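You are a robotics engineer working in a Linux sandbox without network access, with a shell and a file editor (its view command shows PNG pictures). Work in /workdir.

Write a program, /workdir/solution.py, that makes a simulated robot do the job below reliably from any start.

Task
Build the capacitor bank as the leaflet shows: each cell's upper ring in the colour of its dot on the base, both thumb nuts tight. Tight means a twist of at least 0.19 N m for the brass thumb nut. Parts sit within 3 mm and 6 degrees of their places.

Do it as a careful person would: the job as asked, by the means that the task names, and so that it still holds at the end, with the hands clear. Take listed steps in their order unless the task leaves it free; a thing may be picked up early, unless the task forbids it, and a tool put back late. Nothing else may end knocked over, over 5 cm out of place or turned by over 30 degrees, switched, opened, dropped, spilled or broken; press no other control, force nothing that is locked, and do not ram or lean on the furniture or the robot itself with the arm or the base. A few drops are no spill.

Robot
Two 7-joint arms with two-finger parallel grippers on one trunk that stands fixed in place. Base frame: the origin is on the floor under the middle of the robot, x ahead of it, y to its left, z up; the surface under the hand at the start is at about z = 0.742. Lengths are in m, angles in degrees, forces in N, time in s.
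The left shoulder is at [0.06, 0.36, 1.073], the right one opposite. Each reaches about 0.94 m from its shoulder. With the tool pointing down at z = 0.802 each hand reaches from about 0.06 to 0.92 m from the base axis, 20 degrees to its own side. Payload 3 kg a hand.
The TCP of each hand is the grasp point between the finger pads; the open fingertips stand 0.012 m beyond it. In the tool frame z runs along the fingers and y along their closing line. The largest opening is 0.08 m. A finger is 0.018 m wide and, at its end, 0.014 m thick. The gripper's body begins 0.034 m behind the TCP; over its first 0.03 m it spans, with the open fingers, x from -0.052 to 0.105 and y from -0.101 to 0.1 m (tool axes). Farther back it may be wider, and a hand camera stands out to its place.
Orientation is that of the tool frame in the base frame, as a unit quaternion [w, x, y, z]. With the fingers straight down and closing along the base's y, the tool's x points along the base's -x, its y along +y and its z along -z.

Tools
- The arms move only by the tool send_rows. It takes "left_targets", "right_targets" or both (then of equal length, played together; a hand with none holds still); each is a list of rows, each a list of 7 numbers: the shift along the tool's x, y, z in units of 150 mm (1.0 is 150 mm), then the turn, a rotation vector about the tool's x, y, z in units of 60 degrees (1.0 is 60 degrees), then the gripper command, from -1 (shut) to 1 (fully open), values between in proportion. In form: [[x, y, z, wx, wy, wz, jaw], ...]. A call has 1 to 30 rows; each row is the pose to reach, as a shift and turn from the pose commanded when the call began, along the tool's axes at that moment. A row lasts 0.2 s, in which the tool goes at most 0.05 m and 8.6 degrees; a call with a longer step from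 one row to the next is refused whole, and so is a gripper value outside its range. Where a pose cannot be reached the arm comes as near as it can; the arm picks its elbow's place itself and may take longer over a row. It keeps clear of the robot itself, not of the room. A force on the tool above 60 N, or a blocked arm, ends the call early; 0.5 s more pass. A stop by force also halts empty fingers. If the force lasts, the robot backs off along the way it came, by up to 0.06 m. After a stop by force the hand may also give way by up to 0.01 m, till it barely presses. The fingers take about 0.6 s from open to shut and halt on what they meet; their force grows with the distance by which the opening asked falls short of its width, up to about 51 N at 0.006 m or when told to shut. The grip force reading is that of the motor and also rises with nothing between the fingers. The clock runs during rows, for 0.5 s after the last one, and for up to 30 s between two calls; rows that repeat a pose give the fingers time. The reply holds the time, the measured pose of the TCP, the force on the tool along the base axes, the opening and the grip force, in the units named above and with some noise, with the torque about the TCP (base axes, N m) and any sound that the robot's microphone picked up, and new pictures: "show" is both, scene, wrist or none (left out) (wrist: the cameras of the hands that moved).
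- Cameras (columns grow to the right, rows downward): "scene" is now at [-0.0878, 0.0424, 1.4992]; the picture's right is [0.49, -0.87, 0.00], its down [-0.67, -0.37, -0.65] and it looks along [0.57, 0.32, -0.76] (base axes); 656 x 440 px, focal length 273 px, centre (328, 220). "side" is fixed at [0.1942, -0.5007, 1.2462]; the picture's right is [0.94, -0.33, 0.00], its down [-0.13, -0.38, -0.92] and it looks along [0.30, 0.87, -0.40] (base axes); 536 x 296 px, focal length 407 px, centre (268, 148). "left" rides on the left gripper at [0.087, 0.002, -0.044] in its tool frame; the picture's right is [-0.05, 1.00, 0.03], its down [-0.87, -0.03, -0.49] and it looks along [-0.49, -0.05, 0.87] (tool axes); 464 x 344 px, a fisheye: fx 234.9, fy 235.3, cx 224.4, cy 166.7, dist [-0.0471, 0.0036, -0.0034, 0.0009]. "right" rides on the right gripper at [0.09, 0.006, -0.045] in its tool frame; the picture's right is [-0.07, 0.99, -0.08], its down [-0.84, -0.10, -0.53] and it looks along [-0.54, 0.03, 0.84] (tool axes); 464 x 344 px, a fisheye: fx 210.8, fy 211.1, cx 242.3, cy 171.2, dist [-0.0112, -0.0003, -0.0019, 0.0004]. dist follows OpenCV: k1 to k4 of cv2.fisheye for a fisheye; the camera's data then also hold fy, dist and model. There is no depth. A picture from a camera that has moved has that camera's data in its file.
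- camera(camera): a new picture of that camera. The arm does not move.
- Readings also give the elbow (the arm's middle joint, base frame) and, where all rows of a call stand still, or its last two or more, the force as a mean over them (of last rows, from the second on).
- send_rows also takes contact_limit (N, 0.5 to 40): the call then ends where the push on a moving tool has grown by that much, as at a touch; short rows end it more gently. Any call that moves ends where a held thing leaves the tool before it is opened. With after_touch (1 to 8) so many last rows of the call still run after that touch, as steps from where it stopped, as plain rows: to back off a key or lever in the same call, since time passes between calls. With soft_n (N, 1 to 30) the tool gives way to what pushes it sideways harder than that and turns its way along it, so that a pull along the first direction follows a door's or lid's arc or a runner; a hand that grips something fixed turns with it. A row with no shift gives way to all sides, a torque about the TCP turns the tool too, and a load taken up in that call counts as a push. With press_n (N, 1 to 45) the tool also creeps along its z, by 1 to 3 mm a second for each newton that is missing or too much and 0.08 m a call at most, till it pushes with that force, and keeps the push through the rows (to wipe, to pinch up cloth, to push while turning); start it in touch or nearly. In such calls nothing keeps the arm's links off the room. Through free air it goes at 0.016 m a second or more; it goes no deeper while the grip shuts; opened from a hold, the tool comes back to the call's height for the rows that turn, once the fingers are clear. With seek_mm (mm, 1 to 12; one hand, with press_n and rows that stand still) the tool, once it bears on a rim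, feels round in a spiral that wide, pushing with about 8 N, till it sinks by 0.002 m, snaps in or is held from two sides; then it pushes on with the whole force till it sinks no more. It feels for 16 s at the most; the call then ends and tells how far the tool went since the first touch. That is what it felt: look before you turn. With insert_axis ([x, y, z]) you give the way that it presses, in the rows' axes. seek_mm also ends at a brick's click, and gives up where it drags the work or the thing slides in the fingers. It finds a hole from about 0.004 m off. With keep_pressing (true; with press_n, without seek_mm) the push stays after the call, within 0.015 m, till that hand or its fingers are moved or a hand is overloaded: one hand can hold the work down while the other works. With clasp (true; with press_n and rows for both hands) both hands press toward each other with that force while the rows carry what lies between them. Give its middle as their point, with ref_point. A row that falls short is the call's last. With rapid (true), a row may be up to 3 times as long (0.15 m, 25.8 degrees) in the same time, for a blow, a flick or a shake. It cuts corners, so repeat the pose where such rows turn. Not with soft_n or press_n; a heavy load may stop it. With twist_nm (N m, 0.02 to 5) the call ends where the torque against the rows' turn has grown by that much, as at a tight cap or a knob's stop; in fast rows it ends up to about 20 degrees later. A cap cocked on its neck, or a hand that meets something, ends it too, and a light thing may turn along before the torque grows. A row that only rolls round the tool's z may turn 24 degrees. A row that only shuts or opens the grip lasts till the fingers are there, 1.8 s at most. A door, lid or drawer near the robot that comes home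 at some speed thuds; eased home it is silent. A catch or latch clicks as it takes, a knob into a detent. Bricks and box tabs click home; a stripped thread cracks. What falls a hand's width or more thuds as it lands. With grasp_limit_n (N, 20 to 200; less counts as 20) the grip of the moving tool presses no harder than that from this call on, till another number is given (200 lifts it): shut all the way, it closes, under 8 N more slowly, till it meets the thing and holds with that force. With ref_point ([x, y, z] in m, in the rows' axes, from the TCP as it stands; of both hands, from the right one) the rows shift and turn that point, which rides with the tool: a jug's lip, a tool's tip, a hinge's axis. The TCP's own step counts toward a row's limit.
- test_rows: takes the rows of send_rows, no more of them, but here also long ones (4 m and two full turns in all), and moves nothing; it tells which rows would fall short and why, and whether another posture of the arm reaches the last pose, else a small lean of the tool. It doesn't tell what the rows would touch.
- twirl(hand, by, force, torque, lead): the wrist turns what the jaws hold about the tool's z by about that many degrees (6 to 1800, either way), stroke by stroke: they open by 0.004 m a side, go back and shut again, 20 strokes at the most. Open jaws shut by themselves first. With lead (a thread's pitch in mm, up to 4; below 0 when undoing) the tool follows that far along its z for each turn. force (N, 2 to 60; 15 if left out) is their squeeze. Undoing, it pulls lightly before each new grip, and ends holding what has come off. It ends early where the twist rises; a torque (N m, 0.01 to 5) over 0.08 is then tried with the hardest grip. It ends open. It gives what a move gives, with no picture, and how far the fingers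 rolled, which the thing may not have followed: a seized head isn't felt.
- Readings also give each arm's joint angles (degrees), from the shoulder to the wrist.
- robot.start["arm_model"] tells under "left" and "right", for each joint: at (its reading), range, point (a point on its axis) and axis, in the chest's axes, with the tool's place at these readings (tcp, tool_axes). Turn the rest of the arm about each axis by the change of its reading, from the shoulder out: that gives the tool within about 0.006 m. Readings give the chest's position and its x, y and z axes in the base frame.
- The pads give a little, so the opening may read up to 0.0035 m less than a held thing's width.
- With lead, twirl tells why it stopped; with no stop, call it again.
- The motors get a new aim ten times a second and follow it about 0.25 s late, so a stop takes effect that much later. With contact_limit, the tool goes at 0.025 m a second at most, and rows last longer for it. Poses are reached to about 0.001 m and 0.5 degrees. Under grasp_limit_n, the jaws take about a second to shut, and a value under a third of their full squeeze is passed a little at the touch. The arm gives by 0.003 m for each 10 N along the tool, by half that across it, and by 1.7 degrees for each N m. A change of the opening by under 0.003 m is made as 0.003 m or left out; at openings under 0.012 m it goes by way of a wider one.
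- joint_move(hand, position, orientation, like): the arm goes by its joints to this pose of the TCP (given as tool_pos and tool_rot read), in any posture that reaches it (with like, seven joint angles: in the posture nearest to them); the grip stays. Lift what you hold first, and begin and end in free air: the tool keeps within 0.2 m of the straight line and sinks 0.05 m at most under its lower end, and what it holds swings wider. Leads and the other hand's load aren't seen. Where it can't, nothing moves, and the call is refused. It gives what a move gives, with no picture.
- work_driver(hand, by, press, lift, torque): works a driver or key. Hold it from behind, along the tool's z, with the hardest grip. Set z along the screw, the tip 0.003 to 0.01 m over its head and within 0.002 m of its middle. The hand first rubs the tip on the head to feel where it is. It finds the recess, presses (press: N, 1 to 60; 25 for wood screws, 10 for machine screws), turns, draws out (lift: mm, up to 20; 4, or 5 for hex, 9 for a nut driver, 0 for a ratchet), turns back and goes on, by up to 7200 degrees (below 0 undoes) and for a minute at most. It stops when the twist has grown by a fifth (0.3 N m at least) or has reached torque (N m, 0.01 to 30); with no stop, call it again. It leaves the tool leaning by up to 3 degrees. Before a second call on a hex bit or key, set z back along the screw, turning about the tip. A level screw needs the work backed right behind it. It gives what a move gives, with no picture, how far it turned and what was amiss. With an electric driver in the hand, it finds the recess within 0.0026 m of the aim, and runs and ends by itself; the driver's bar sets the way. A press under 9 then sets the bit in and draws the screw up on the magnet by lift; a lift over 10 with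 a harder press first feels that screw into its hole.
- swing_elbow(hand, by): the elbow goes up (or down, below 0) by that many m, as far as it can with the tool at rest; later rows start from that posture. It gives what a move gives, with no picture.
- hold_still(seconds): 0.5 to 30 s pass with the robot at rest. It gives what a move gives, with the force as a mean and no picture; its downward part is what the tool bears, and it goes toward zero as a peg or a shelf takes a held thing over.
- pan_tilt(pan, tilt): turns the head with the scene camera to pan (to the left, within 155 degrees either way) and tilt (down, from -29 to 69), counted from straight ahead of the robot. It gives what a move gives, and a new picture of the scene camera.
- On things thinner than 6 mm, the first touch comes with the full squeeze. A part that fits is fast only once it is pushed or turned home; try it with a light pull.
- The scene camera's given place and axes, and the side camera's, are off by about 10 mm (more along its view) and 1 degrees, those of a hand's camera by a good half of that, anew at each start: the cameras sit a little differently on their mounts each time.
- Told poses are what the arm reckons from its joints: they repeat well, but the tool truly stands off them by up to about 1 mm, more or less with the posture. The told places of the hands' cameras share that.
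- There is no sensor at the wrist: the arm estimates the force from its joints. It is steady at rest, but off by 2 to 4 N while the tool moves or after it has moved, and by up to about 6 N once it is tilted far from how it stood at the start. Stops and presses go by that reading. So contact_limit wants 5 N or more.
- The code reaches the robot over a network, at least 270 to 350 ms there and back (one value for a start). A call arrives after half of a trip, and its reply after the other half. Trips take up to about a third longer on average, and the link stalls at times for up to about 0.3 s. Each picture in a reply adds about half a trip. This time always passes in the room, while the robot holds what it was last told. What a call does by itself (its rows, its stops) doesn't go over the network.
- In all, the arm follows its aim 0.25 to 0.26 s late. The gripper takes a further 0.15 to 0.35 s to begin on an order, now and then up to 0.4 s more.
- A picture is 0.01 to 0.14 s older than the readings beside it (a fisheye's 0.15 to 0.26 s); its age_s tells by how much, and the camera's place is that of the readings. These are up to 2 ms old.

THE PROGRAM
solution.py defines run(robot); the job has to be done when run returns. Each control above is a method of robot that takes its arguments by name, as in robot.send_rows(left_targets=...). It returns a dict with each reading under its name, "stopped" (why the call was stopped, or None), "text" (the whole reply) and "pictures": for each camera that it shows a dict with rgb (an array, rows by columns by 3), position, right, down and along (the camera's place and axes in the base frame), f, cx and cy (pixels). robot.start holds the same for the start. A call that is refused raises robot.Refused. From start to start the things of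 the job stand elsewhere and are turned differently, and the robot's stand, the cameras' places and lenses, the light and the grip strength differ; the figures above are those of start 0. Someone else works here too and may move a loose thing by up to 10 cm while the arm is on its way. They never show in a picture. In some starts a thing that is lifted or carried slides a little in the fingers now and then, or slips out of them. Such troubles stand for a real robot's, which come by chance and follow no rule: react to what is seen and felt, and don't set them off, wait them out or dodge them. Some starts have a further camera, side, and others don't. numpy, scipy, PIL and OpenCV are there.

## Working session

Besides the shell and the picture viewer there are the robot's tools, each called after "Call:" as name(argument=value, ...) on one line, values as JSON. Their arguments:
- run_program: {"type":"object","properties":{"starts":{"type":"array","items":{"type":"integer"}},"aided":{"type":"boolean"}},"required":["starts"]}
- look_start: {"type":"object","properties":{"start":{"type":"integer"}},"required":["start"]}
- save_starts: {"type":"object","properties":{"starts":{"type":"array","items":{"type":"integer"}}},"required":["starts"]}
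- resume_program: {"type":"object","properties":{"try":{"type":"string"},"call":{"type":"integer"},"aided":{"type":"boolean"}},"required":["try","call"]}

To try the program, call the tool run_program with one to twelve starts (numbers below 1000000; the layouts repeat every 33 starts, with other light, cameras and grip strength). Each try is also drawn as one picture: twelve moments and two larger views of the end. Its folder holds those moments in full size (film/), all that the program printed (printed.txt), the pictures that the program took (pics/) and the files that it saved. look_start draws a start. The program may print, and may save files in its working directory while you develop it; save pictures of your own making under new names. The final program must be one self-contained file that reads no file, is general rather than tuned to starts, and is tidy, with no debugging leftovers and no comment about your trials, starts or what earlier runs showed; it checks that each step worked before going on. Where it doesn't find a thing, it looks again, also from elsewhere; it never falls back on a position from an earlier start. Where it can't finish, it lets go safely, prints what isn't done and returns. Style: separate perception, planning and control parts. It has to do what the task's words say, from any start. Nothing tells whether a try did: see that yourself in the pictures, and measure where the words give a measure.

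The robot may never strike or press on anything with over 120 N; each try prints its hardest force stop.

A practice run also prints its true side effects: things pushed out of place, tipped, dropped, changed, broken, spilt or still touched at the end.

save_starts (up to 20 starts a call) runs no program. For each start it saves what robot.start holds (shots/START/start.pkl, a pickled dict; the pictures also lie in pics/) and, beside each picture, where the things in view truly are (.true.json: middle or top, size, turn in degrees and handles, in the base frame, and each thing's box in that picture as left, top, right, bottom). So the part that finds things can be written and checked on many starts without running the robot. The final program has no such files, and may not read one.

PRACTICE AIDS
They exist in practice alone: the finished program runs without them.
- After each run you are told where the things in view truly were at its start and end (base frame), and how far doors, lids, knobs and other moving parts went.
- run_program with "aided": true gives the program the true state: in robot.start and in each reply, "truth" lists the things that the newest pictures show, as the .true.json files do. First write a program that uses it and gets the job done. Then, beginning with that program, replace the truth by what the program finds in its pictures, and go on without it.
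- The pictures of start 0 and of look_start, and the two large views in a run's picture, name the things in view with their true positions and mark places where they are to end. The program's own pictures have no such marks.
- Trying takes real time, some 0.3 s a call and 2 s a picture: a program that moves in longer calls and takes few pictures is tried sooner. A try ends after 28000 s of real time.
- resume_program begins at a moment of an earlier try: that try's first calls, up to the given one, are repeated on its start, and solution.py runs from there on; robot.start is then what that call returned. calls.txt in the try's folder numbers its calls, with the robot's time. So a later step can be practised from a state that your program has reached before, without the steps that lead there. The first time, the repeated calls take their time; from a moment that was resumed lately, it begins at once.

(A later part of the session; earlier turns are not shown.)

View /workdir/v/m.png

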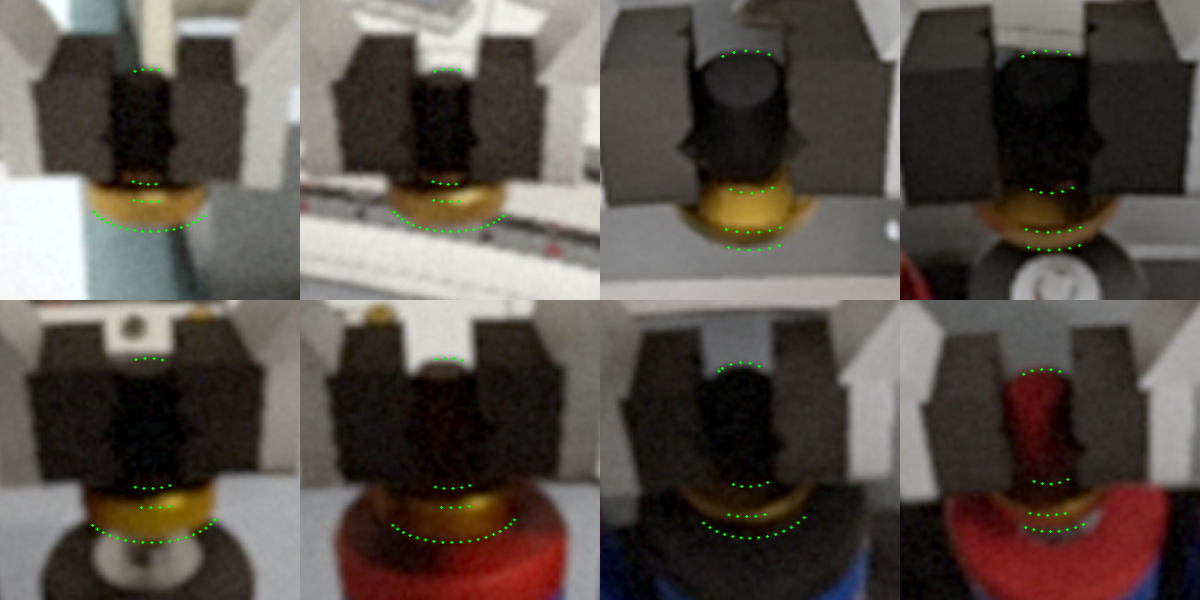

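```bash
cd /workdir && ls && wc -l src/*.py dev/*.py
```

```text
dev
pics
runs
shots
solution.py
src
start0
v
    92 src/a_head.py
   288 src/b_shapes.py
   143 src/c_view.py
    99 src/d_fit.py
   105 src/d_gcal.py
   425 src/e_find.py
    55 src/f_aleaflet.py
   111 src/f_kin.py
   326 src/g_plan.py
    95 src/h_arm.py
   147 src/i_move.py
   259 src/j_job.py
    37 dev/ba0.py
    15 dev/ba1.py
     4 dev/build.py
    18 dev/calls.py
    24 dev/cam0.py
    25 dev/dimfit.py
    20 dev/dimfit2.py
    42 dev/dims.py
    35 dev/dots0.py
    10 dev/e1.py
    32 dev/e2.py
    22 dev/e3.py
    40 dev/e4.py
     7 dev/ed.py
    21 dev/exp1.py
    16 dev/exp2.py
    10 dev/job.py
    32 dev/kin0.py
    49 dev/lib0.py
    13 dev/linkfit.py
     5 dev/linkfit2.py
    13 dev/linkfit3.py
    16 dev/linkfit4.py
    32 dev/mock.py
    17 dev/mont.py
    37 dev/off.py
    16 dev/peck.py
     9 dev/plot.py
     6 dev/quiet.py
    48 dev/rec.py
    15 dev/rect.py
    32 dev/replay.py
    11 dev/restore.py
    21 dev/resume.py
    27 dev/rough.py
    22 dev/show.py
    13 dev/slips.py
  2145 dev/sol.py
    21 dev/sum.py
    48 dev/survey0.py
    29 dev/tfind.py
    14 dev/tperc.py
    22 dev/tplan.py
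     6 dev/truth.py
  5242 total
```

```bash
cd /workdir && cat src/a_head.py src/b_shapes.py src/c_view.py
```

```text
"""Builds the capacitor bank of the leaflet with a two-armed robot.

Parts of this file: geometry and the kit's shapes, perception (hand cameras), planning (reach,
clearance, grasps), control (one arm's moves) and the job (the leaflet's steps, each one checked).
Lengths are in m and angles in degrees, except for joint vectors, which are in radians.
"""
import itertools
from dataclasses import dataclass, field, replace
from functools import cached_property, lru_cache
from operator import itemgetter

import cv2
import numpy as np
from scipy import fft, ndimage
from scipy.optimize import least_squares
from scipy.spatial.transform import Rotation

# ======================================================================================
# Geometry
# ======================================================================================

MM = 0.001
X, Y, Z = np.eye(3)
TOOL_DOWN = np.diag([-1.0, 1.0, -1.0])
inverse = np.linalg.inv
length = np.linalg.norm
first = itemgetter(0)


class Trouble(Exception):
    """A step did not work out."""


def unit(v):
    return v / (length(v, axis=-1, keepdims=True) + 1e-12)


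def turn(axis, degrees):
    return Rotation.from_rotvec(np.radians(degrees)[..., None] * np.asarray(axis, float)).as_matrix()


def pose(position=(0, 0, 0), rotation=np.eye(3)):
    """A pose as a 4 x 4 matrix, or a stack of them."""
    result = np.zeros(np.broadcast_shapes(np.shape(position)[:-1], np.shape(rotation)[:-2]) + (4, 4))
    result[..., :3, :3], result[..., :3, 3], result[..., 3, 3] = rotation, position, 1
    return result


def shifted(frame, offset):
    return pose(offset) @ frame


def carry(frame, points):
    """Points given in a frame (or in each of a stack of frames), in that frame's parent."""
    points = np.asarray(points, float)
    if frame.ndim == 2:
        return points @ frame[:3, :3].T + frame[:3, 3]
    return points @ frame[:, :3, :3].transpose(0, 2, 1) + frame[:, None, :3, 3]


def heading(v):
    return np.degrees(np.arctan2(v[1], v[0]))


def angle_between(a, b):
    return np.degrees(np.arccos(np.clip(np.sum(unit(a) * unit(b), axis=-1), -1, 1)))


def rotation_vector(rotation):
    return Rotation.from_matrix(rotation).as_rotvec(degrees=True)


def blend(a, b, share):
    """The pose that lies a share of the straight way from a to b."""
    swing = turn(rotation_vector(b[:3, :3] @ a[:3, :3].T), share)
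    return pose(a[:3, 3] + share * (b[:3, 3] - a[:3, 3]), swing @ a[:3, :3])


def is_near(a, b, within):
    """Whether two poses agree that closely, up to a hand's width from their origins."""
    return length(carry(a, 0.05 * np.eye(3)) - carry(b, 0.05 * np.eye(3)), axis=1).max() < within


def tool_rotation(yaw, pitch=0.0, roll=0.0):
    """Fingers down, the camera facing along yaw; pitch swings the fingers that way too."""
    return turn(Z, yaw) @ turn(Y, -pitch) @ turn(X, roll) @ TOOL_DOWN


def lattice(*axes):
    return np.stack(np.meshgrid(*axes, indexing="ij"), axis=-1)


@dataclass
class Solid:
    """A box, or a cylinder about its frame's z, with half sizes along the frame's axes."""
    frame: np.ndarray
    half: tuple
    round: bool = False
    holes: tuple = ()  # (x, y, radius) of bores along z that can be seen through

    def moved(self, frame):
        return Solid(frame @ self.frame, self.half, self.round, self.holes)

    def local(self, points):
        return (points - self.frame[:3, 3]) @ self.frame[:3, :3]

    def distance(self, points):
        local = np.abs(self.local(points))
        if self.round:
            beyond = np.stack([np.hypot(local[..., 0], local[..., 1]) - self.half[0], local[..., 2] - self.half[2]], -1)
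        else:
            beyond = local - self.half
        return length(np.maximum(beyond, 0), axis=-1) + np.minimum(beyond.max(-1), 0)

    def hides(self, eye, points):
        """Which points lie behind this solid as seen from the eye."""
        start, half = self.local(eye), np.maximum(np.array(self.half) - 0.3 * MM, 0)
        way = self.local(points) - start + 1e-12
        a, b = (-half - start) / way, (half - start) / way
        enter, leave = np.minimum(a, b).max(-1), np.minimum(np.maximum(a, b).min(-1), 1)
        if self.round:
            speed = (way[..., :2] ** 2).sum(-1)
            nearest = -(way[..., :2] @ start[:2]) / speed
            chord = np.sqrt(np.maximum(nearest ** 2 - (start[:2] @ start[:2] - half[0] ** 2) / speed, 0))
            enter, leave = np.maximum(enter, nearest - chord), np.minimum(leave, nearest + chord)
        hidden = np.maximum(enter, 0) < leave
        for x, y, radius in self.holes:
            ends = [length(start[:2] + t[..., None] * way[..., :2] - [x, y], axis=-1) for t in (enter, leave)]
            hidden &= np.maximum(*ends) > radius + 0.1 * MM
        return hidden


PAINTS = ["blue", "red", "copper", "brass", "black", "dark", "white"]


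class Shape:
    """A thing's surface, sampled for comparison with pictures. It is put together in mm.

    An edge sample holds a point, the edge's direction and the normals of the faces on either side;
    a marked one shows also where it is no outline. A spot holds a point and its normal, and has a paint.
    """

    def __init__(self, scale=1.0, spacing=2.0):
        self.unit, self.spacing = scale * MM, spacing
        self.solids, self.edges, self.marked = [], np.zeros((0, 4, 3)), np.zeros(0, bool)
        self.spots, self.paints = np.zeros((0, 2, 3)), np.zeros(0, str)

    def steps(self, start, end, coarse=1):
        count = np.clip(round(length(np.subtract(end, start)) / self.spacing / coarse), 1, 40)
        return np.linspace(start, end, 2 * count + 1)[1::2]

    def add_edges(self, points, direction, one_side, other_side, marked=True):
        rows = np.stack(np.broadcast_arrays(points * self.unit, direction, one_side, other_side), -2).reshape(-1, 4, 3)
        self.edges, self.marked = np.r_[self.edges, rows], np.r_[self.marked, np.full(len(rows), marked)]

    def add_spots(self, points, normals, paint):
        rows = np.stack(np.broadcast_arrays(points * self.unit, normals), -2).reshape(-1, 2, 3)
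        self.spots, self.paints = np.r_[self.spots, rows], np.r_[self.paints, np.full(len(rows), paint)]

    def spokes(self, radius, coarse=1, least=12):
        angles = np.linspace(0, 2 * np.pi, max(least, round(2 * np.pi * radius / self.spacing / coarse)), endpoint=False)
        return np.stack([np.cos(angles), np.sin(angles), 0 * angles], -1)

    def turned(self, profile, centre=(0, 0, 0)):
        """Adds a round body: (radius, height, paint of what follows), up its outside and inward on top."""
        corners, paints = np.array([row[:2] for row in profile], float), [row[2] for row in profile]
        normals = unit(np.diff(corners, axis=0) @ [[0, -1], [1, 0]])
        for k, (normal, start, end) in enumerate(zip(normals, corners, corners[1:])):
            if k:
                out, before = self.spokes(start[0]), normals[k - 1]
                self.add_edges(centre + start[0] * out + start[1] * Z, np.cross(Z, out), before[0] * out + before[1] * Z,
                               normal[0] * out + normal[1] * Z, paints[k] != paints[k - 1] or normal @ before < 0.3)
            for radius, height in self.steps(start, end, 2):
                out = self.spokes(radius, 2.5, 8)
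                self.add_spots(centre + radius * out + height * Z, normal[0] * out + normal[1] * Z, paints[k])
            if end[1] > start[1]:
                out, radius = self.spokes(0, least=40), min(start[0], end[0])
                sides = [(normal[0] * out + normal[1] * Z) @ turn(Z, angle) for angle in (-4.5, 4.5)]
                points = np.array([centre + r * out + height * Z for r, height in self.steps(start, end)])
                self.add_edges(points, normal[0] * Z - normal[1] * out, *sides, marked=False)
                self.solids.append(Solid(pose((centre + (start[1] + end[1]) / 2 * Z) * self.unit),
                                         np.array([radius, radius, (end[1] - start[1]) / 2]) * self.unit, True))
        return self

    def plate(self, size, paint, holes=(), chamfer=0.0, centre=(0, 0, 0)):
        """Adds a box with chamfered bores (x, y, radius) along z."""
        half, axes = np.array(size) / 2, np.eye(3)
        for k, one, other in itertools.product(range(3), (-1, 1), (-1, 1)):
            sides = one * axes[k - 1], other * axes[k - 2]
            self.add_edges(centre + self.steps(*[half * (sum(sides) + end * axes[k]) for end in (-1, 1)]), axes[k], *sides,
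                           marked=paint != "copper")  # on copper a glint hides the edge
        for k, side in itertools.product(range(3), (-1, 1)):
            points = lattice(*[[side * h] if i == k else self.steps(-h, h, 2) for i, h in enumerate(half)]).reshape(-1, 3)
            for x, y, radius in holes:
                points = points[length(points[:, :2] - [x, y], axis=1) > radius + chamfer + 0.5]
            self.add_spots(centre + points, side * axes[k], paint)
        for (x, y, radius), side in itertools.product(holes, (-1, 1)):
            out, mouth = self.spokes(radius, least=30), np.add(centre, [x, y, side * half[2]])
            slope = unit(side * Z - out)
            self.add_edges(mouth + (radius + chamfer) * out, np.cross(Z, out), side * Z, slope)
            self.add_edges(mouth + radius * out - side * chamfer * Z, np.cross(Z, out), slope, -out, False)
        self.solids.append(Solid(pose(np.array(centre) * self.unit), half * self.unit, False, np.array(holes) * self.unit))
        return self

    def join(self, other, frame):
        """Adds another shape's edges and solids at a pose."""
        edges = other.edges @ frame[:3, :3].T
        edges[:, 0] += frame[:3, 3]
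        self.edges, self.marked = np.r_[self.edges, edges], np.r_[self.marked, other.marked]
        self.solids += [solid.moved(frame) for solid in other.solids]
        return self

    @cached_property
    def painted_spots(self):
        """Some spots of each paint, and the index of that paint."""
        order = np.random.default_rng(0).permutation(len(self.spots))
        chosen = [(i, k) for k, paint in enumerate(PAINTS) for i in order[self.paints[order] == paint][:60]]
        return self.spots[[i for i, _ in chosen]], np.array([k for _, k in chosen])

    @cached_property
    def balls(self):
        """Points of the surface as balls without a radius, for clearance."""
        points = self.edges[:, 0]
        points = points[np.unique(np.rint(points / (5 * MM)), axis=0, return_index=True)[1]]
        return np.c_[points, np.zeros(len(points))]

    @cached_property
    def top(self):
        """The edge samples and the spots' points of the widest face that looks up."""
        face = self.spots[self.spots[:, 1, 2] > 0.99, 0]
        height = face[np.argmax(length(face[:, :2], axis=1)), 2]
        return self.edges[abs(self.edges[:, 0, 2] - height) < 1e-6], face[abs(face[:, 2] - height) < 1e-6]

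    def facing(self, eye):
        """The edge samples that show from a place in the shape's frame, and which of them are outlines."""
        fronts = np.einsum("nij,nj->ni", self.edges[:, 2:], eye - self.edges[:, 0]) > 0
        shown = (fronts[:, 0] != fronts[:, 1]) | (self.marked & fronts.all(1))
        for solid in self.solids:
            shown[shown] = ~solid.hides(eye, self.edges[shown, 0])
        return self.edges[shown], ~fronts[shown].all(1)


# ======================================================================================
# The kit and the hand
# ======================================================================================
# The kit's sizes are nominal and in mm; its one common scale is measured on the base. The base's frame
# lies on its top face between the rods, with x from the red end to the black end and the dots at -y.
# Every other part has its frame in its middle; a cell's z points to its red ring.

PITCH = 42
SEATS = (np.arange(6) - 2.5) * PITCH
DOTS = np.array([[x, -31.6, 0.0] for x in SEATS])
RODS = (-142, 142)
POCKETS = (-2 * PITCH, 0, 2 * PITCH)
ROD_HEIGHT, SPACER_HEIGHT, POCKET_HEIGHT, BASE_HEIGHT = 98, 16, 3.9, 14
SIZES = {"link": (67.7, 19.75, 6), "frame": (308, 50, 9), "bar": (308, 28, 8), "cell": (35, 35, 78),
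         "red post": (20, 20, 22), "black post": (20, 20, 22), "nut": (26, 26, 13)}
COUNTS = {"link": 5, "frame": 1, "bar": 1, "cell": 6, "red post": 1, "black post": 1, "nut": 2}
BEAMS = ("frame", "bar")
PLATES = ("link", *BEAMS)
POSTS = ("red post", "black post")
CELL_BODY, CELL_IN_TRAY = 64, 43

# The workplace is built round its grey mat: corners (m) of what is fixed, from the mat's middle.
FURNITURE = {"bench": ((-1, -0.212, -0.05), (1.5, 1, 0)),
             "wall": ((-1, -1.5, -1), (-0.437, 1, 2)),
             "back wall": ((-1, 0.48, -1), (2, 1, 2)),
             "instruments": ((0.475, 0.045, 0), (1.5, 0.2, 0.1)),
             "fuse holder": ((0.445, 0.085, 0), (0.48, 0.135, 0.05)),
             "wiring chart": ((0.55, 0.2, 0), (1.5, 1, 0.35))}
LEAFLET_LEAN = 60


def with_dots(shape):
    for dot, paint in zip(DOTS, itertools.cycle(["red", "black"])):
        shape.turned([(5.5, 0, ""), (4.5, 0, paint), (0, 0, "")], dot)
    return shape


def base_shape(scale):
    shape = with_dots(Shape(scale).plate((314.5, 75, BASE_HEIGHT), "", centre=(0, 0, -BASE_HEIGHT / 2)))
    for x in RODS:
        shape.turned([(9, 0, ""), (8, 0, "black"), (8, SPACER_HEIGHT, "black"), (2.8, SPACER_HEIGHT, ""),
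                      (2.8, ROD_HEIGHT, ""), (0, ROD_HEIGHT, "")], x * X)
    for x, end in itertools.product(POCKETS, (-1, 1)):
        shape.plate((2.6, 27, POCKET_HEIGHT), "", centre=(x + 36.15 * end, 0, POCKET_HEIGHT / 2))
        for y in (-12.2, 12.2):
            shape.plate((16.7, 2.6, POCKET_HEIGHT), "", centre=(x + 26.5 * end, y, POCKET_HEIGHT / 2))
    return shape


def mat_shape():
    return Shape(spacing=12).plate((770, 380, 0.1), "")


def tray_shape(scale):
    return Shape(scale, 4).plate((207, 133, 22), "black", [(x, y, 19.5) for x in (-72, 0, 72) for y in (-35, 35)])


def kit_shapes(scale):
    def post(paint):
        return Shape(scale, 1.2).turned([(0, -11, "brass"), (9.8, -11, "brass"), (9.8, -5.3, "brass"), (5, -5.3, paint),
                                         (5, 8.8, paint), (3.5, 10.8, paint), (0, 10.8, "")])

    rod_holes = [(x, 0, 3.8) for x in RODS]
    return {
        "link": Shape(scale).plate(SIZES["link"], "copper", [(-21, 0, 4.4), (21, 0, 4.4)], 1),
        "frame": Shape(scale, 3).plate(SIZES["frame"], "dark", rod_holes + [(x, 0, 18.15) for x in SEATS], 1.5),
        "bar": Shape(scale).plate(SIZES["bar"], "white", rod_holes + [(x, 0, 5.8) for x in SEATS[::5]], 1.5),
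        "cell": Shape(scale, 2.5).turned([
            (0, -39, ""), (2.9, -38.8, ""), (2.9, -34, ""), (7.9, -34, ""), (7.9, -32, "black"), (16.1, -32, "black"),
            (17.4, -30.7, "black"), (17.4, -24, "blue"), (17.4, 24, "red"), (17.4, 30.7, "red"), (16.1, 32, "red"),
            (7.9, 32, ""), (7.9, 34, ""), (2.9, 34, ""), (2.9, 38.8, ""), (0, 39, "")]),
        "red post": post("red"),
        "black post": post("black"),
        "nut": Shape(scale, 1.5).turned([(0, -6.5, ""), (3.8, -6.5, "brass"), (7, -6.5, "brass"), (7, -2.5, "brass"),
                                         (12.45, -2.5, "brass"), (12.45, 6.5, "brass"), (3.8, 6.5, ""), (0, 6.5, "")])}


MAX_OPENING = 80 * MM
FINGERTIP = 12 * MM


def mirrored(low, high):
    """A box of one finger and its twin on the other."""
    return [(np.array(low), np.array(high)),
            (np.array([low[0], -high[1], low[2]]), np.array([high[0], -low[1], high[2]]))]


def finger_boxes(opening):
    """The fingers as boxes (lowest and highest corner) in the tool's frame."""
    boxes = []
    for half_x, y0, y1, z0, z1 in ((9, 0, 14, -6, 12), (9, 8, 20, -16, -6), (10, 12, 27, -35, -16)):
        boxes += mirrored([-half_x * MM, opening / 2 + y0 * MM, z0 * MM], [half_x * MM, opening / 2 + y1 * MM, z1 * MM])
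    return boxes


def sight_blockers(opening):
    palm = Solid(pose([0, 0, -0.072]), (0.024, 0.105, 0.039))
    return [palm] + [Solid(pose((low + high) / 2), (high - low) / 2 + 2 * MM) for low, high in finger_boxes(opening)]


def box_balls(low, high, rounding, spacing):
    """Balls (x, y, z, radius) that line a box with rounded edges."""
    low, high = np.asarray(low) + rounding, np.asarray(high) - rounding
    grid = lattice(*[np.linspace(a, b, int(np.ceil((b - a) / spacing)) + 1) for a, b in zip(low, high)])
    outside = np.ones(grid.shape[:3], bool)
    outside[1:-1, 1:-1, 1:-1] = False
    return np.c_[grid[outside], np.full(outside.sum(), rounding)]


def chain_balls(start, end, radius, count):
    return np.c_[np.linspace(start, end, count), np.full(count, radius)]


def moved_balls(frame, balls):
    return np.c_[carry(frame, balls[:, :3]), balls[:, 3]]


def finger_balls(opening, stouter=0.0):
    wider = [stouter, stouter, 0]
    return np.vstack([box_balls(low - wider, high + wider, 0.0, 5 * MM) for low, high in finger_boxes(opening)])


def palm_balls():
    """The hand behind the fingers in the tool's frame: palm, rear box, camera on its bracket, lens, wrist."""
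    camera = moved_balls(pose([0.096, 0, -0.064], turn(Y, -34)), box_balls([-15, -18, -15], [15, 18, 15], 2, 7) * MM)
    return np.vstack([box_balls([-21, -102, -104], [21, 102, -34], 8, 10) * MM,
                      box_balls([-30, -40, -104], [30, 40, -44], 12, 14) * MM,
                      box_balls([-52, -18, -83], [-26, 18, -42], 1, 7) * MM,
                      camera, chain_balls(camera[:, :3].mean(0), [0.025, 0, -0.097], 7 * MM, 9),
                      chain_balls([85, 3, -42], [90, 3, -50], 10, 2) * MM,
                      chain_balls([0, 0, -140], [0, 0, -200], 48, 4) * MM,
                      chain_balls([0, -89, -113], [0, 89, -113], 13, 14) * MM,
                      chain_balls([0, -72, -134], [0, 72, -134], 24, 9) * MM])


PALM = palm_balls()


# ======================================================================================
# Perception: cameras
# ======================================================================================

GAMMA = 2.2


def ramp(values, start, end):
    return np.clip((values - start) / (end - start), 0, 1)


def sample(image, pixels, method=cv2.INTER_LINEAR):
    flat = np.asarray(pixels, np.float32).reshape(-1, pixels.shape[-2], 2)
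    return cv2.remap(image, flat, None, method).reshape(pixels.shape[:-1] + image.shape[2:])


class View:
    """A picture of a hand's fisheye camera, with the place from which it was taken."""

    def __init__(self, picture, eye, opening):
        axes = np.array([picture[k] for k in ("right", "down", "along")], float).T
        self.told = pose(picture["position"], Rotation.from_matrix(axes).as_matrix())
        self.eye, self.opening = eye, opening
        self.drift = np.eye(4)  # by how much the arm misjudges its pose, where the picture tells that
        self.rgb = self.balanced(picture["rgb"].astype(np.float32))
        self.light = cv2.GaussianBlur(self.rgb ** GAMMA, (0, 0), 0.6)

    @staticmethod
    def balanced(rgb):
        """Takes the colour cast out: most of what lies under the camera is grey or white."""
        pixels = rgb[:230:3, 70:-70:3].reshape(-1, 3)
        pixels = pixels[(pixels.min(1) > 25) & (pixels.max(1) < 245)]
        if len(pixels) < 100:
            return rgb
        tint = np.log(pixels) - np.log(pixels).mean(1, keepdims=True)
        cast = np.median(tint, axis=0)
        for width in (0.2, 0.1):
            cast = np.average(tint, 0, np.exp(-((tint - cast) ** 2).sum(1) / width ** 2) + 1e-9)
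        return rgb * np.exp(-cast).astype(np.float32)

    @cached_property
    def paints(self):
        """For each pixel, how much it looks like each of the PAINTS (0 to 255)."""
        hue, depth, value = cv2.split(cv2.cvtColor(self.light ** (1 / GAMMA), cv2.COLOR_RGB2HSV))
        hue, depth = (hue + 60) % 360 - 60, depth * ramp(value, 0, 25)
        value = value / np.median(value[:230, 70:-70])
        glare = 0.35 * ramp(value, 1.3, 1.8) * ramp(hue, 5, 15) * ramp(hue, 80, 65) * ramp(depth, 0.05, 0.12)
        sheen = 0.2 * ramp(value, 2.2, 1.5) * ramp(depth, 0.2, 0.1)
        maps = [ramp(hue, 203, 215) * ramp(hue, 255, 240) * ramp(depth, 0.25, 0.5),
                ramp(hue, -30, -15) * ramp(hue, 20, 12) * ramp(depth, 0.15, 0.45),
                np.maximum(ramp(hue, 10, 17) * ramp(hue, 38, 28) * ramp(depth, 0.4, 0.7), glare),
                np.maximum(ramp(hue, 26, 35) * ramp(hue, 64, 50) * ramp(depth, 0.15, 0.6), glare),
                np.maximum(ramp(value, 0.95, 0.45) * ramp(depth, 0.75, 0.45), sheen),
                ramp(value, 1.2, 0.4) * ramp(depth, 0.4, 0.2),
                ramp(value, 0.8, 1.5) * ramp(depth, 0.3, 0.15)]
        return (255 * np.dstack(maps)).astype(np.uint8)

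    def paint_at(self, points, paint):
        """How much the points look like a paint (an index, or one for each point), and which are in sight."""
        column, row = np.moveaxis(np.clip(np.rint(self.project(points)), 0, self.eye.size - 1).astype(int), -1, 0)
        return self.paints[row, column, paint] / 255, self.eye.free_sight(round(self.opening, 2))[row, column]

    @property
    def frame(self):
        return self.drift @ self.told @ self.eye.correction

    @property
    def place(self):
        return self.frame[:3, 3]

    @property
    def tool(self):
        return self.drift @ self.told @ inverse(self.eye.told_mount)

    def project(self, points):
        return self.eye.project(carry(inverse(self.frame), points))

    def colours(self, points):
        return sample(self.rgb, self.project(points))

    def shows(self, points, solids=()):
        """Which points lie in the picture and are hidden neither by the hand nor by the solids."""
        seen = self.eye.shows(carry(inverse(self.tool), points), self.opening)
        for solid in solids:
            seen &= ~solid.hides(self.place, points)
        return seen


class Eye:
    """A hand camera's lens and its mount on the tool, which calibrate() corrects."""

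    def __init__(self, picture, tool):
        self.focal = np.array([picture["f"], picture["fy"]])
        self.centre = np.array([picture["cx"], picture["cy"]])
        self.bend = np.r_[np.asarray(picture["dist"])[::-1], 1.0]
        self.size = np.array(picture["rgb"].shape[1::-1])
        self.correction = np.eye(4)
        self.told_mount = inverse(tool) @ View(picture, self, MAX_OPENING).told

    @property
    def mount(self):
        return self.told_mount @ self.correction

    def project(self, points):
        radius = np.sqrt(points[..., :1] ** 2 + points[..., 1:2] ** 2) + 1e-12
        angle = np.minimum(np.arctan2(radius, points[..., 2:]), 1.5)
        return points[..., :2] * (angle * np.polyval(self.bend, angle ** 2) / radius) * self.focal + self.centre

    def rays(self, pixels):
        flat = (np.asarray(pixels, float) - self.centre) / self.focal
        angle = radius = length(flat, axis=-1, keepdims=True) + 1e-12
        for _ in range(8):
            angle = radius / np.polyval(self.bend, angle ** 2)
        return np.concatenate([flat / radius * np.sin(angle), np.cos(angle)], axis=-1)

    def shows(self, points, opening):
        """Which points, given in the tool's frame, can be seen past the palm and the fingers."""
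        local = carry(inverse(self.mount), points)
        pixels = self.project(local)
        seen = ((pixels > 4) & (pixels < self.size - 5)).all(-1) & (angle_between(local, Z) < 59)
        for solid in sight_blockers(opening):
            seen &= ~solid.hides(self.mount[:3, 3], points)
        return seen

    @lru_cache(maxsize=None)
    def free_sight(self, opening):
        """Which pixels look past the hand."""
        pixels = lattice(np.arange(0.5, self.size[1], 2), np.arange(0.5, self.size[0], 2))[..., ::-1]
        return np.kron(self.shows(carry(self.mount, self.rays(pixels)), opening), np.ones((2, 2), bool))


def level_map(view, frame, x_range, y_range, step):
    """The picture redrawn on the x-y plane of a frame: the grid's points and their colours."""
    points = carry(frame, lattice(np.arange(*x_range, step), np.arange(*y_range, step), [0.0])[:, :, 0])
    return points, view.colours(points)


def peaks(score, size, least, count):
    """Indices of the highest local maxima, best first."""
    found = np.argwhere((score == ndimage.maximum_filter(score, size)) & (score > least))
    return found[np.argsort(-score[tuple(found.T)])][:count]
```

```bash
cd /workdir && cat src/d_fit.py src/d_gcal.py
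```

```text
# ======================================================================================
# Perception: fitting a shape to the edges in pictures
# ======================================================================================

@dataclass
class Match:
    """A shape's edge samples in one view, with the nearest edges of the picture."""
    points: np.ndarray
    across: np.ndarray
    found: np.ndarray
    trust: np.ndarray
    outline: np.ndarray


def match_edges(view, shape, into_camera, reach, screens):
    """Looks for the picture's edges up to reach pixels beside those of the shape."""
    edges, outline = shape.facing(inverse(into_camera)[:3, 3])
    seen = view.shows(carry(view.frame @ into_camera, edges[:, 0]), screens)
    edges, outline = edges[seen], outline[seen]
    if len(edges) < 5:
        return None
    pixels = view.eye.project(carry(into_camera, edges[:, 0]))
    along = unit(view.eye.project(carry(into_camera, edges[:, 0] + 0.1 * MM * edges[:, 1])) - pixels)
    across, offsets = along @ [[0, 1], [-1, 0]], np.arange(-reach - 1, reach + 1.1, 0.5)
    lines = pixels[:, None] + offsets[:, None] * across[:, None]
    beside = [sample(view.light, lines + side * along[:, None], cv2.INTER_LANCZOS4) for side in (-0.8, 0.8)]
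    light, askew = np.mean(beside, 0), length(beside[1] - beside[0], axis=-1)[:, 2:-2] / 1.6
    slope, colours = length(light[:, 2:] - light[:, :-2], axis=-1), np.maximum(light, 0) ** (1 / GAMMA)
    before, here, after = slope[:, :-2], slope[:, 1:-1], slope[:, 2:]
    offsets = offsets[2:-2] + 0.25 * (after - before) / np.maximum(2 * here - before - after, 1e-6)
    contrast = length(colours[:, 3:-1] - colours[:, 1:-3], axis=-1) / (3 + 0.035 * colours[:, 2:-2].mean(-1))
    contrast *= ((here >= before) & (here > after)) * ramp(askew / (here + 1e-6), 0.9, 0.4)
    best = np.arange(len(edges)), np.argmax(contrast / (1.5 + contrast) / (1 + 2 * (offsets / reach) ** 2), axis=1)
    found = (pixels * across).sum(1) + np.clip(offsets[best], -reach - 1, reach + 1)
    return Match(edges[:, 0], across, found, contrast[best] ** 3 / (1 + contrast[best] ** 3), outline)


def align(shape, views, into_cameras, spread, reaches, screens=()):
    """Finds the values for which the shape's edges fall on those of the pictures.

    into_cameras maps values to the shape's pose in each camera; the values are expected within about
    spread of zero. Returns them, their covariance, and the share of the outline that is borne out.
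    """
    values, covariance, support = np.zeros(len(spread)), np.diag(spread ** 2), 0.0
    for reach in reaches:
        matches = [match_edges(view, shape, frame, reach, screens) for view, frame in zip(views, into_cameras(values))]
        if not any(matches):
            return values, covariance, 0.0

        def misses(trial):
            return np.concatenate([(view.eye.project(carry(frame, match.points)) * match.across).sum(1) - match.found
                                   for view, frame, match in zip(views, into_cameras(trial), matches) if match])

        trust = np.concatenate([match.trust for match in matches if match])
        worth = np.concatenate([np.where(match.outline, 1.0, 0.6) for match in matches if match])
        miss = left = misses(values)
        slopes = np.stack([misses(values + step) - miss for step in np.diag(spread) * 1e-3], 1) * 1e3
        for tolerance in (0.6, 0.4, 0.3, 0.25, 0.25):
            weighted = slopes.T * (2 * trust * worth / (1 + (left / (tolerance * reach)) ** 2) ** 1.5)
            doubt = inverse(weighted @ slopes + np.eye(len(spread)))
            step = -doubt @ (weighted @ miss + values / spread)
            left = miss + slopes @ step
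        values, covariance = values + step * spread, doubt * np.outer(spread, spread)
        support = worth @ (trust / (1 + (left / 1.1) ** 6)) / max(worth.sum(), 15)
    return values, covariance, support


def nudged(frame, values, pivot):
    """The frame, shifted along and turned about the axes of a pivot frame by six values."""
    return pivot @ pose(values[:3], turn(values[3:6], 1)) @ inverse(pivot) @ frame


COARSE, FINE = (9, 7, 5, 4, 3, 2, 2), (4, 3, 2, 2)
LEVEL = np.array([5 * MM, 5 * MM, 0.3 * MM, 0.05, 0.05, 5])
FREE = np.array([5 * MM, 5 * MM, 3 * MM, 5, 5, 5])
SEATED = np.array([MM, MM, 0.03 * MM, 0.02, 0.02, 1])
UPRIGHT = np.array([0.1 * MM, 0.1 * MM, 2 * MM, 0.2, 0.2, 0.01])
GRIPPED = np.array([0.08 * MM, 0.2 * MM, 0.08 * MM, 0.2, 0.3, 0.2])
DRIFT = np.array([MM, MM, 0.5 * MM, 0.05, 0.05, 0.4])


def fit(shape, guess, views, spread=LEVEL, reaches=FINE, screens=(), pivot=None):
    """The shape's pose near a guess, and how well the pictures bear it out (0 to 1)."""
    pivot = pose(guess[:3, 3]) if pivot is None else pivot
    cameras = inverse(np.array([view.frame for view in views]))
    values, _, support = align(shape, views, lambda v: cameras @ nudged(guess, v, pivot), spread, reaches, screens)
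    return nudged(guess, values, pivot), support


def best_fit(shape, guesses, *how, enough):
    """Fits from one guess after another till one is borne out well enough. Returns the best pose and its support."""
    best = guesses[0], 0.0
    for guess in guesses:
        best = max(best, fit(shape, guess, *how), key=itemgetter(1))
        if best[1] > enough:
            break
    return best


# ======================================================================================
# Perception: the base's dots, and the calibration of the cameras on them
# ======================================================================================

def spot_strength(image, radius):
    """How far each pixel stands out over all of a ring around it."""
    image = cv2.GaussianBlur(image, (0, 0), radius / 5)
    ring = np.rint(radius * np.array([turn(Z, a)[:2, 0] for a in range(0, 360, 45)])).astype(int)
    return np.min([image - np.roll(image, offset, (0, 1)) for offset in ring], axis=0)


def find_base(view, centre, reach):
    """The frame and the scale of a base whose six dots show near a point, or None."""
    points, colours = level_map(view, pose(centre), (-reach, reach), (-reach, reach), MM)
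    logs = np.log(colours + 8)
    red, dark = spot_strength(logs[..., 0] - logs[..., 1], 6), spot_strength(-logs[..., 0], 6)
    reds = peaks(red, 9, 0.1, 40)
    red, dark = ndimage.maximum_filter(red, 5), ndimage.maximum_filter(dark, 5)
    best, row = 0.07, None
    for one, five in itertools.permutations(reds, 2):
        cells = np.rint(one + (five - one) * np.arange(6)[:, None] / 4).astype(int)
        if 0.8 < length(five - one) / (4 * PITCH) < 1.22 and 0 <= cells.min() and cells.max() < len(red):
            score = np.sort(np.r_[red[tuple(cells[::2].T)], dark[tuple(cells[1::2].T)]])[:2].mean()
            if score > best:
                best, row = score, points[tuple(cells.T)]
    if row is None:
        return None
    scale, rotation = length(row[5] - row[0]) / (5 * PITCH * MM), turn(Z, heading(row[5] - row[0]))
    return pose(row.mean(0) - rotation @ DOTS.mean(0) * scale * MM, rotation), scale


def resized(frame, factor):
    return frame @ np.diag([factor, factor, factor, 1.0])


def locate_dots(view, centre):
    """The pixels at the middles of the six dots, or None."""
    found = find_base(view, centre, 0.2)
    if found is None:
        return None
    frame, support = fit(with_dots(Shape(spacing=1.2)), resized(*found), [view], FREE, (2, 2, 2))
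    return view.project(carry(frame, DOTS * MM)) if support > 0.6 else None


def dot_pixels(eye, tools, base, values):
    """Where the dots appear from each tool pose.

    The values change the base (shift, heading, size) and the camera's mount (shift, turn).
    """
    base = resized(nudged(base, np.r_[values[:3], 0, 0, values[3]], pose(base[:3, 3])), 1 + values[4])
    cameras = tools @ eye.told_mount @ pose(values[5:8], turn(values[8:], 1))
    return eye.project(carry(inverse(cameras) @ base, DOTS * MM))


CALIBRATION_SPREAD = np.array([0.1, 0.1, 0.05, 20, 0.2, 0.01, 0.01, 0.02, 1.5, 1.5, 1.5])


def dot_weights(eye, tools, base):
    """For each view, what turns its misses into independent ones: the told tool pose is a little off, too."""
    wobbles = [pose(step[:3], turn(step[3:], 1)) for step in np.diag([0.25 * MM] * 3 + [0.04] * 3)]
    still = dot_pixels(eye, tools, base, np.zeros(11))
    slopes = np.stack([dot_pixels(eye, tools @ wobble, base, np.zeros(11)) - still for wobble in wobbles], -1)
    slopes = slopes.reshape(len(tools), 12, 6)
    return inverse(np.linalg.cholesky(0.08 ** 2 * np.eye(12) + slopes @ slopes.transpose(0, 2, 1)))


def most_telling(eye, tools, base, count):
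    """Indices of those tool poses from which the dots pin the camera's mount down best."""
    slopes = np.stack([dot_pixels(eye, tools, base, step) - dot_pixels(eye, tools, base, 0 * step)
                       for step in np.diag(CALIBRATION_SPREAD) * 1e-4], axis=-1).reshape(len(tools), 12, 11) * 1e4
    slopes = dot_weights(eye, tools, base) @ slopes
    gains = slopes.transpose(0, 2, 1) @ slopes
    matter = (CALIBRATION_SPREAD * [0, 0, 1, 0.002, 0.15, 1, 1, 1, 0.002, 0.002, 0.002]) ** 2
    known, chosen = np.eye(11), []
    for _ in range(min(count, len(tools))):
        doubt = np.einsum("nii,i->n", inverse(known + gains), matter)
        doubt[chosen] = np.inf
        chosen.append(int(np.argmin(doubt)))
        known = known + gains[chosen[-1]]
    return chosen


def calibrate(eye, views, base, scale, base_known):
    """Corrects the camera's mount from views of the dots. Returns the base's frame and scale, or None."""
    seen = [(view.tool, locate_dots(view, base[:3, 3])) for view in views]
    seen, sized = [pair for pair in seen if pair[1] is not None], resized(base, scale)
    spread = CALIBRATION_SPREAD.copy()
    if base_known:
        spread[2], spread[4] = MM, 0.002
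    while len(seen) >= 7:
        tools, pixels = map(np.array, zip(*seen))
        weights = dot_weights(eye, tools, sized)

        def misses(values):
            return (weights @ (dot_pixels(eye, tools, sized, values) - pixels).reshape(-1, 12, 1))[..., 0]

        values = least_squares(lambda v: np.r_[misses(v * spread).ravel(), v], np.zeros(11), method="lm").x * spread
        worst = np.sqrt((misses(values) ** 2).mean(1))
        if worst.max() < 3:
            eye.correction = pose(values[5:8], turn(values[8:], 1))
            return pose(base[:3, 3] + values[:3], turn(Z, values[3]) @ base[:3, :3]), scale * (1 + values[4])
        del seen[int(np.argmax(worst))]
    return None
```

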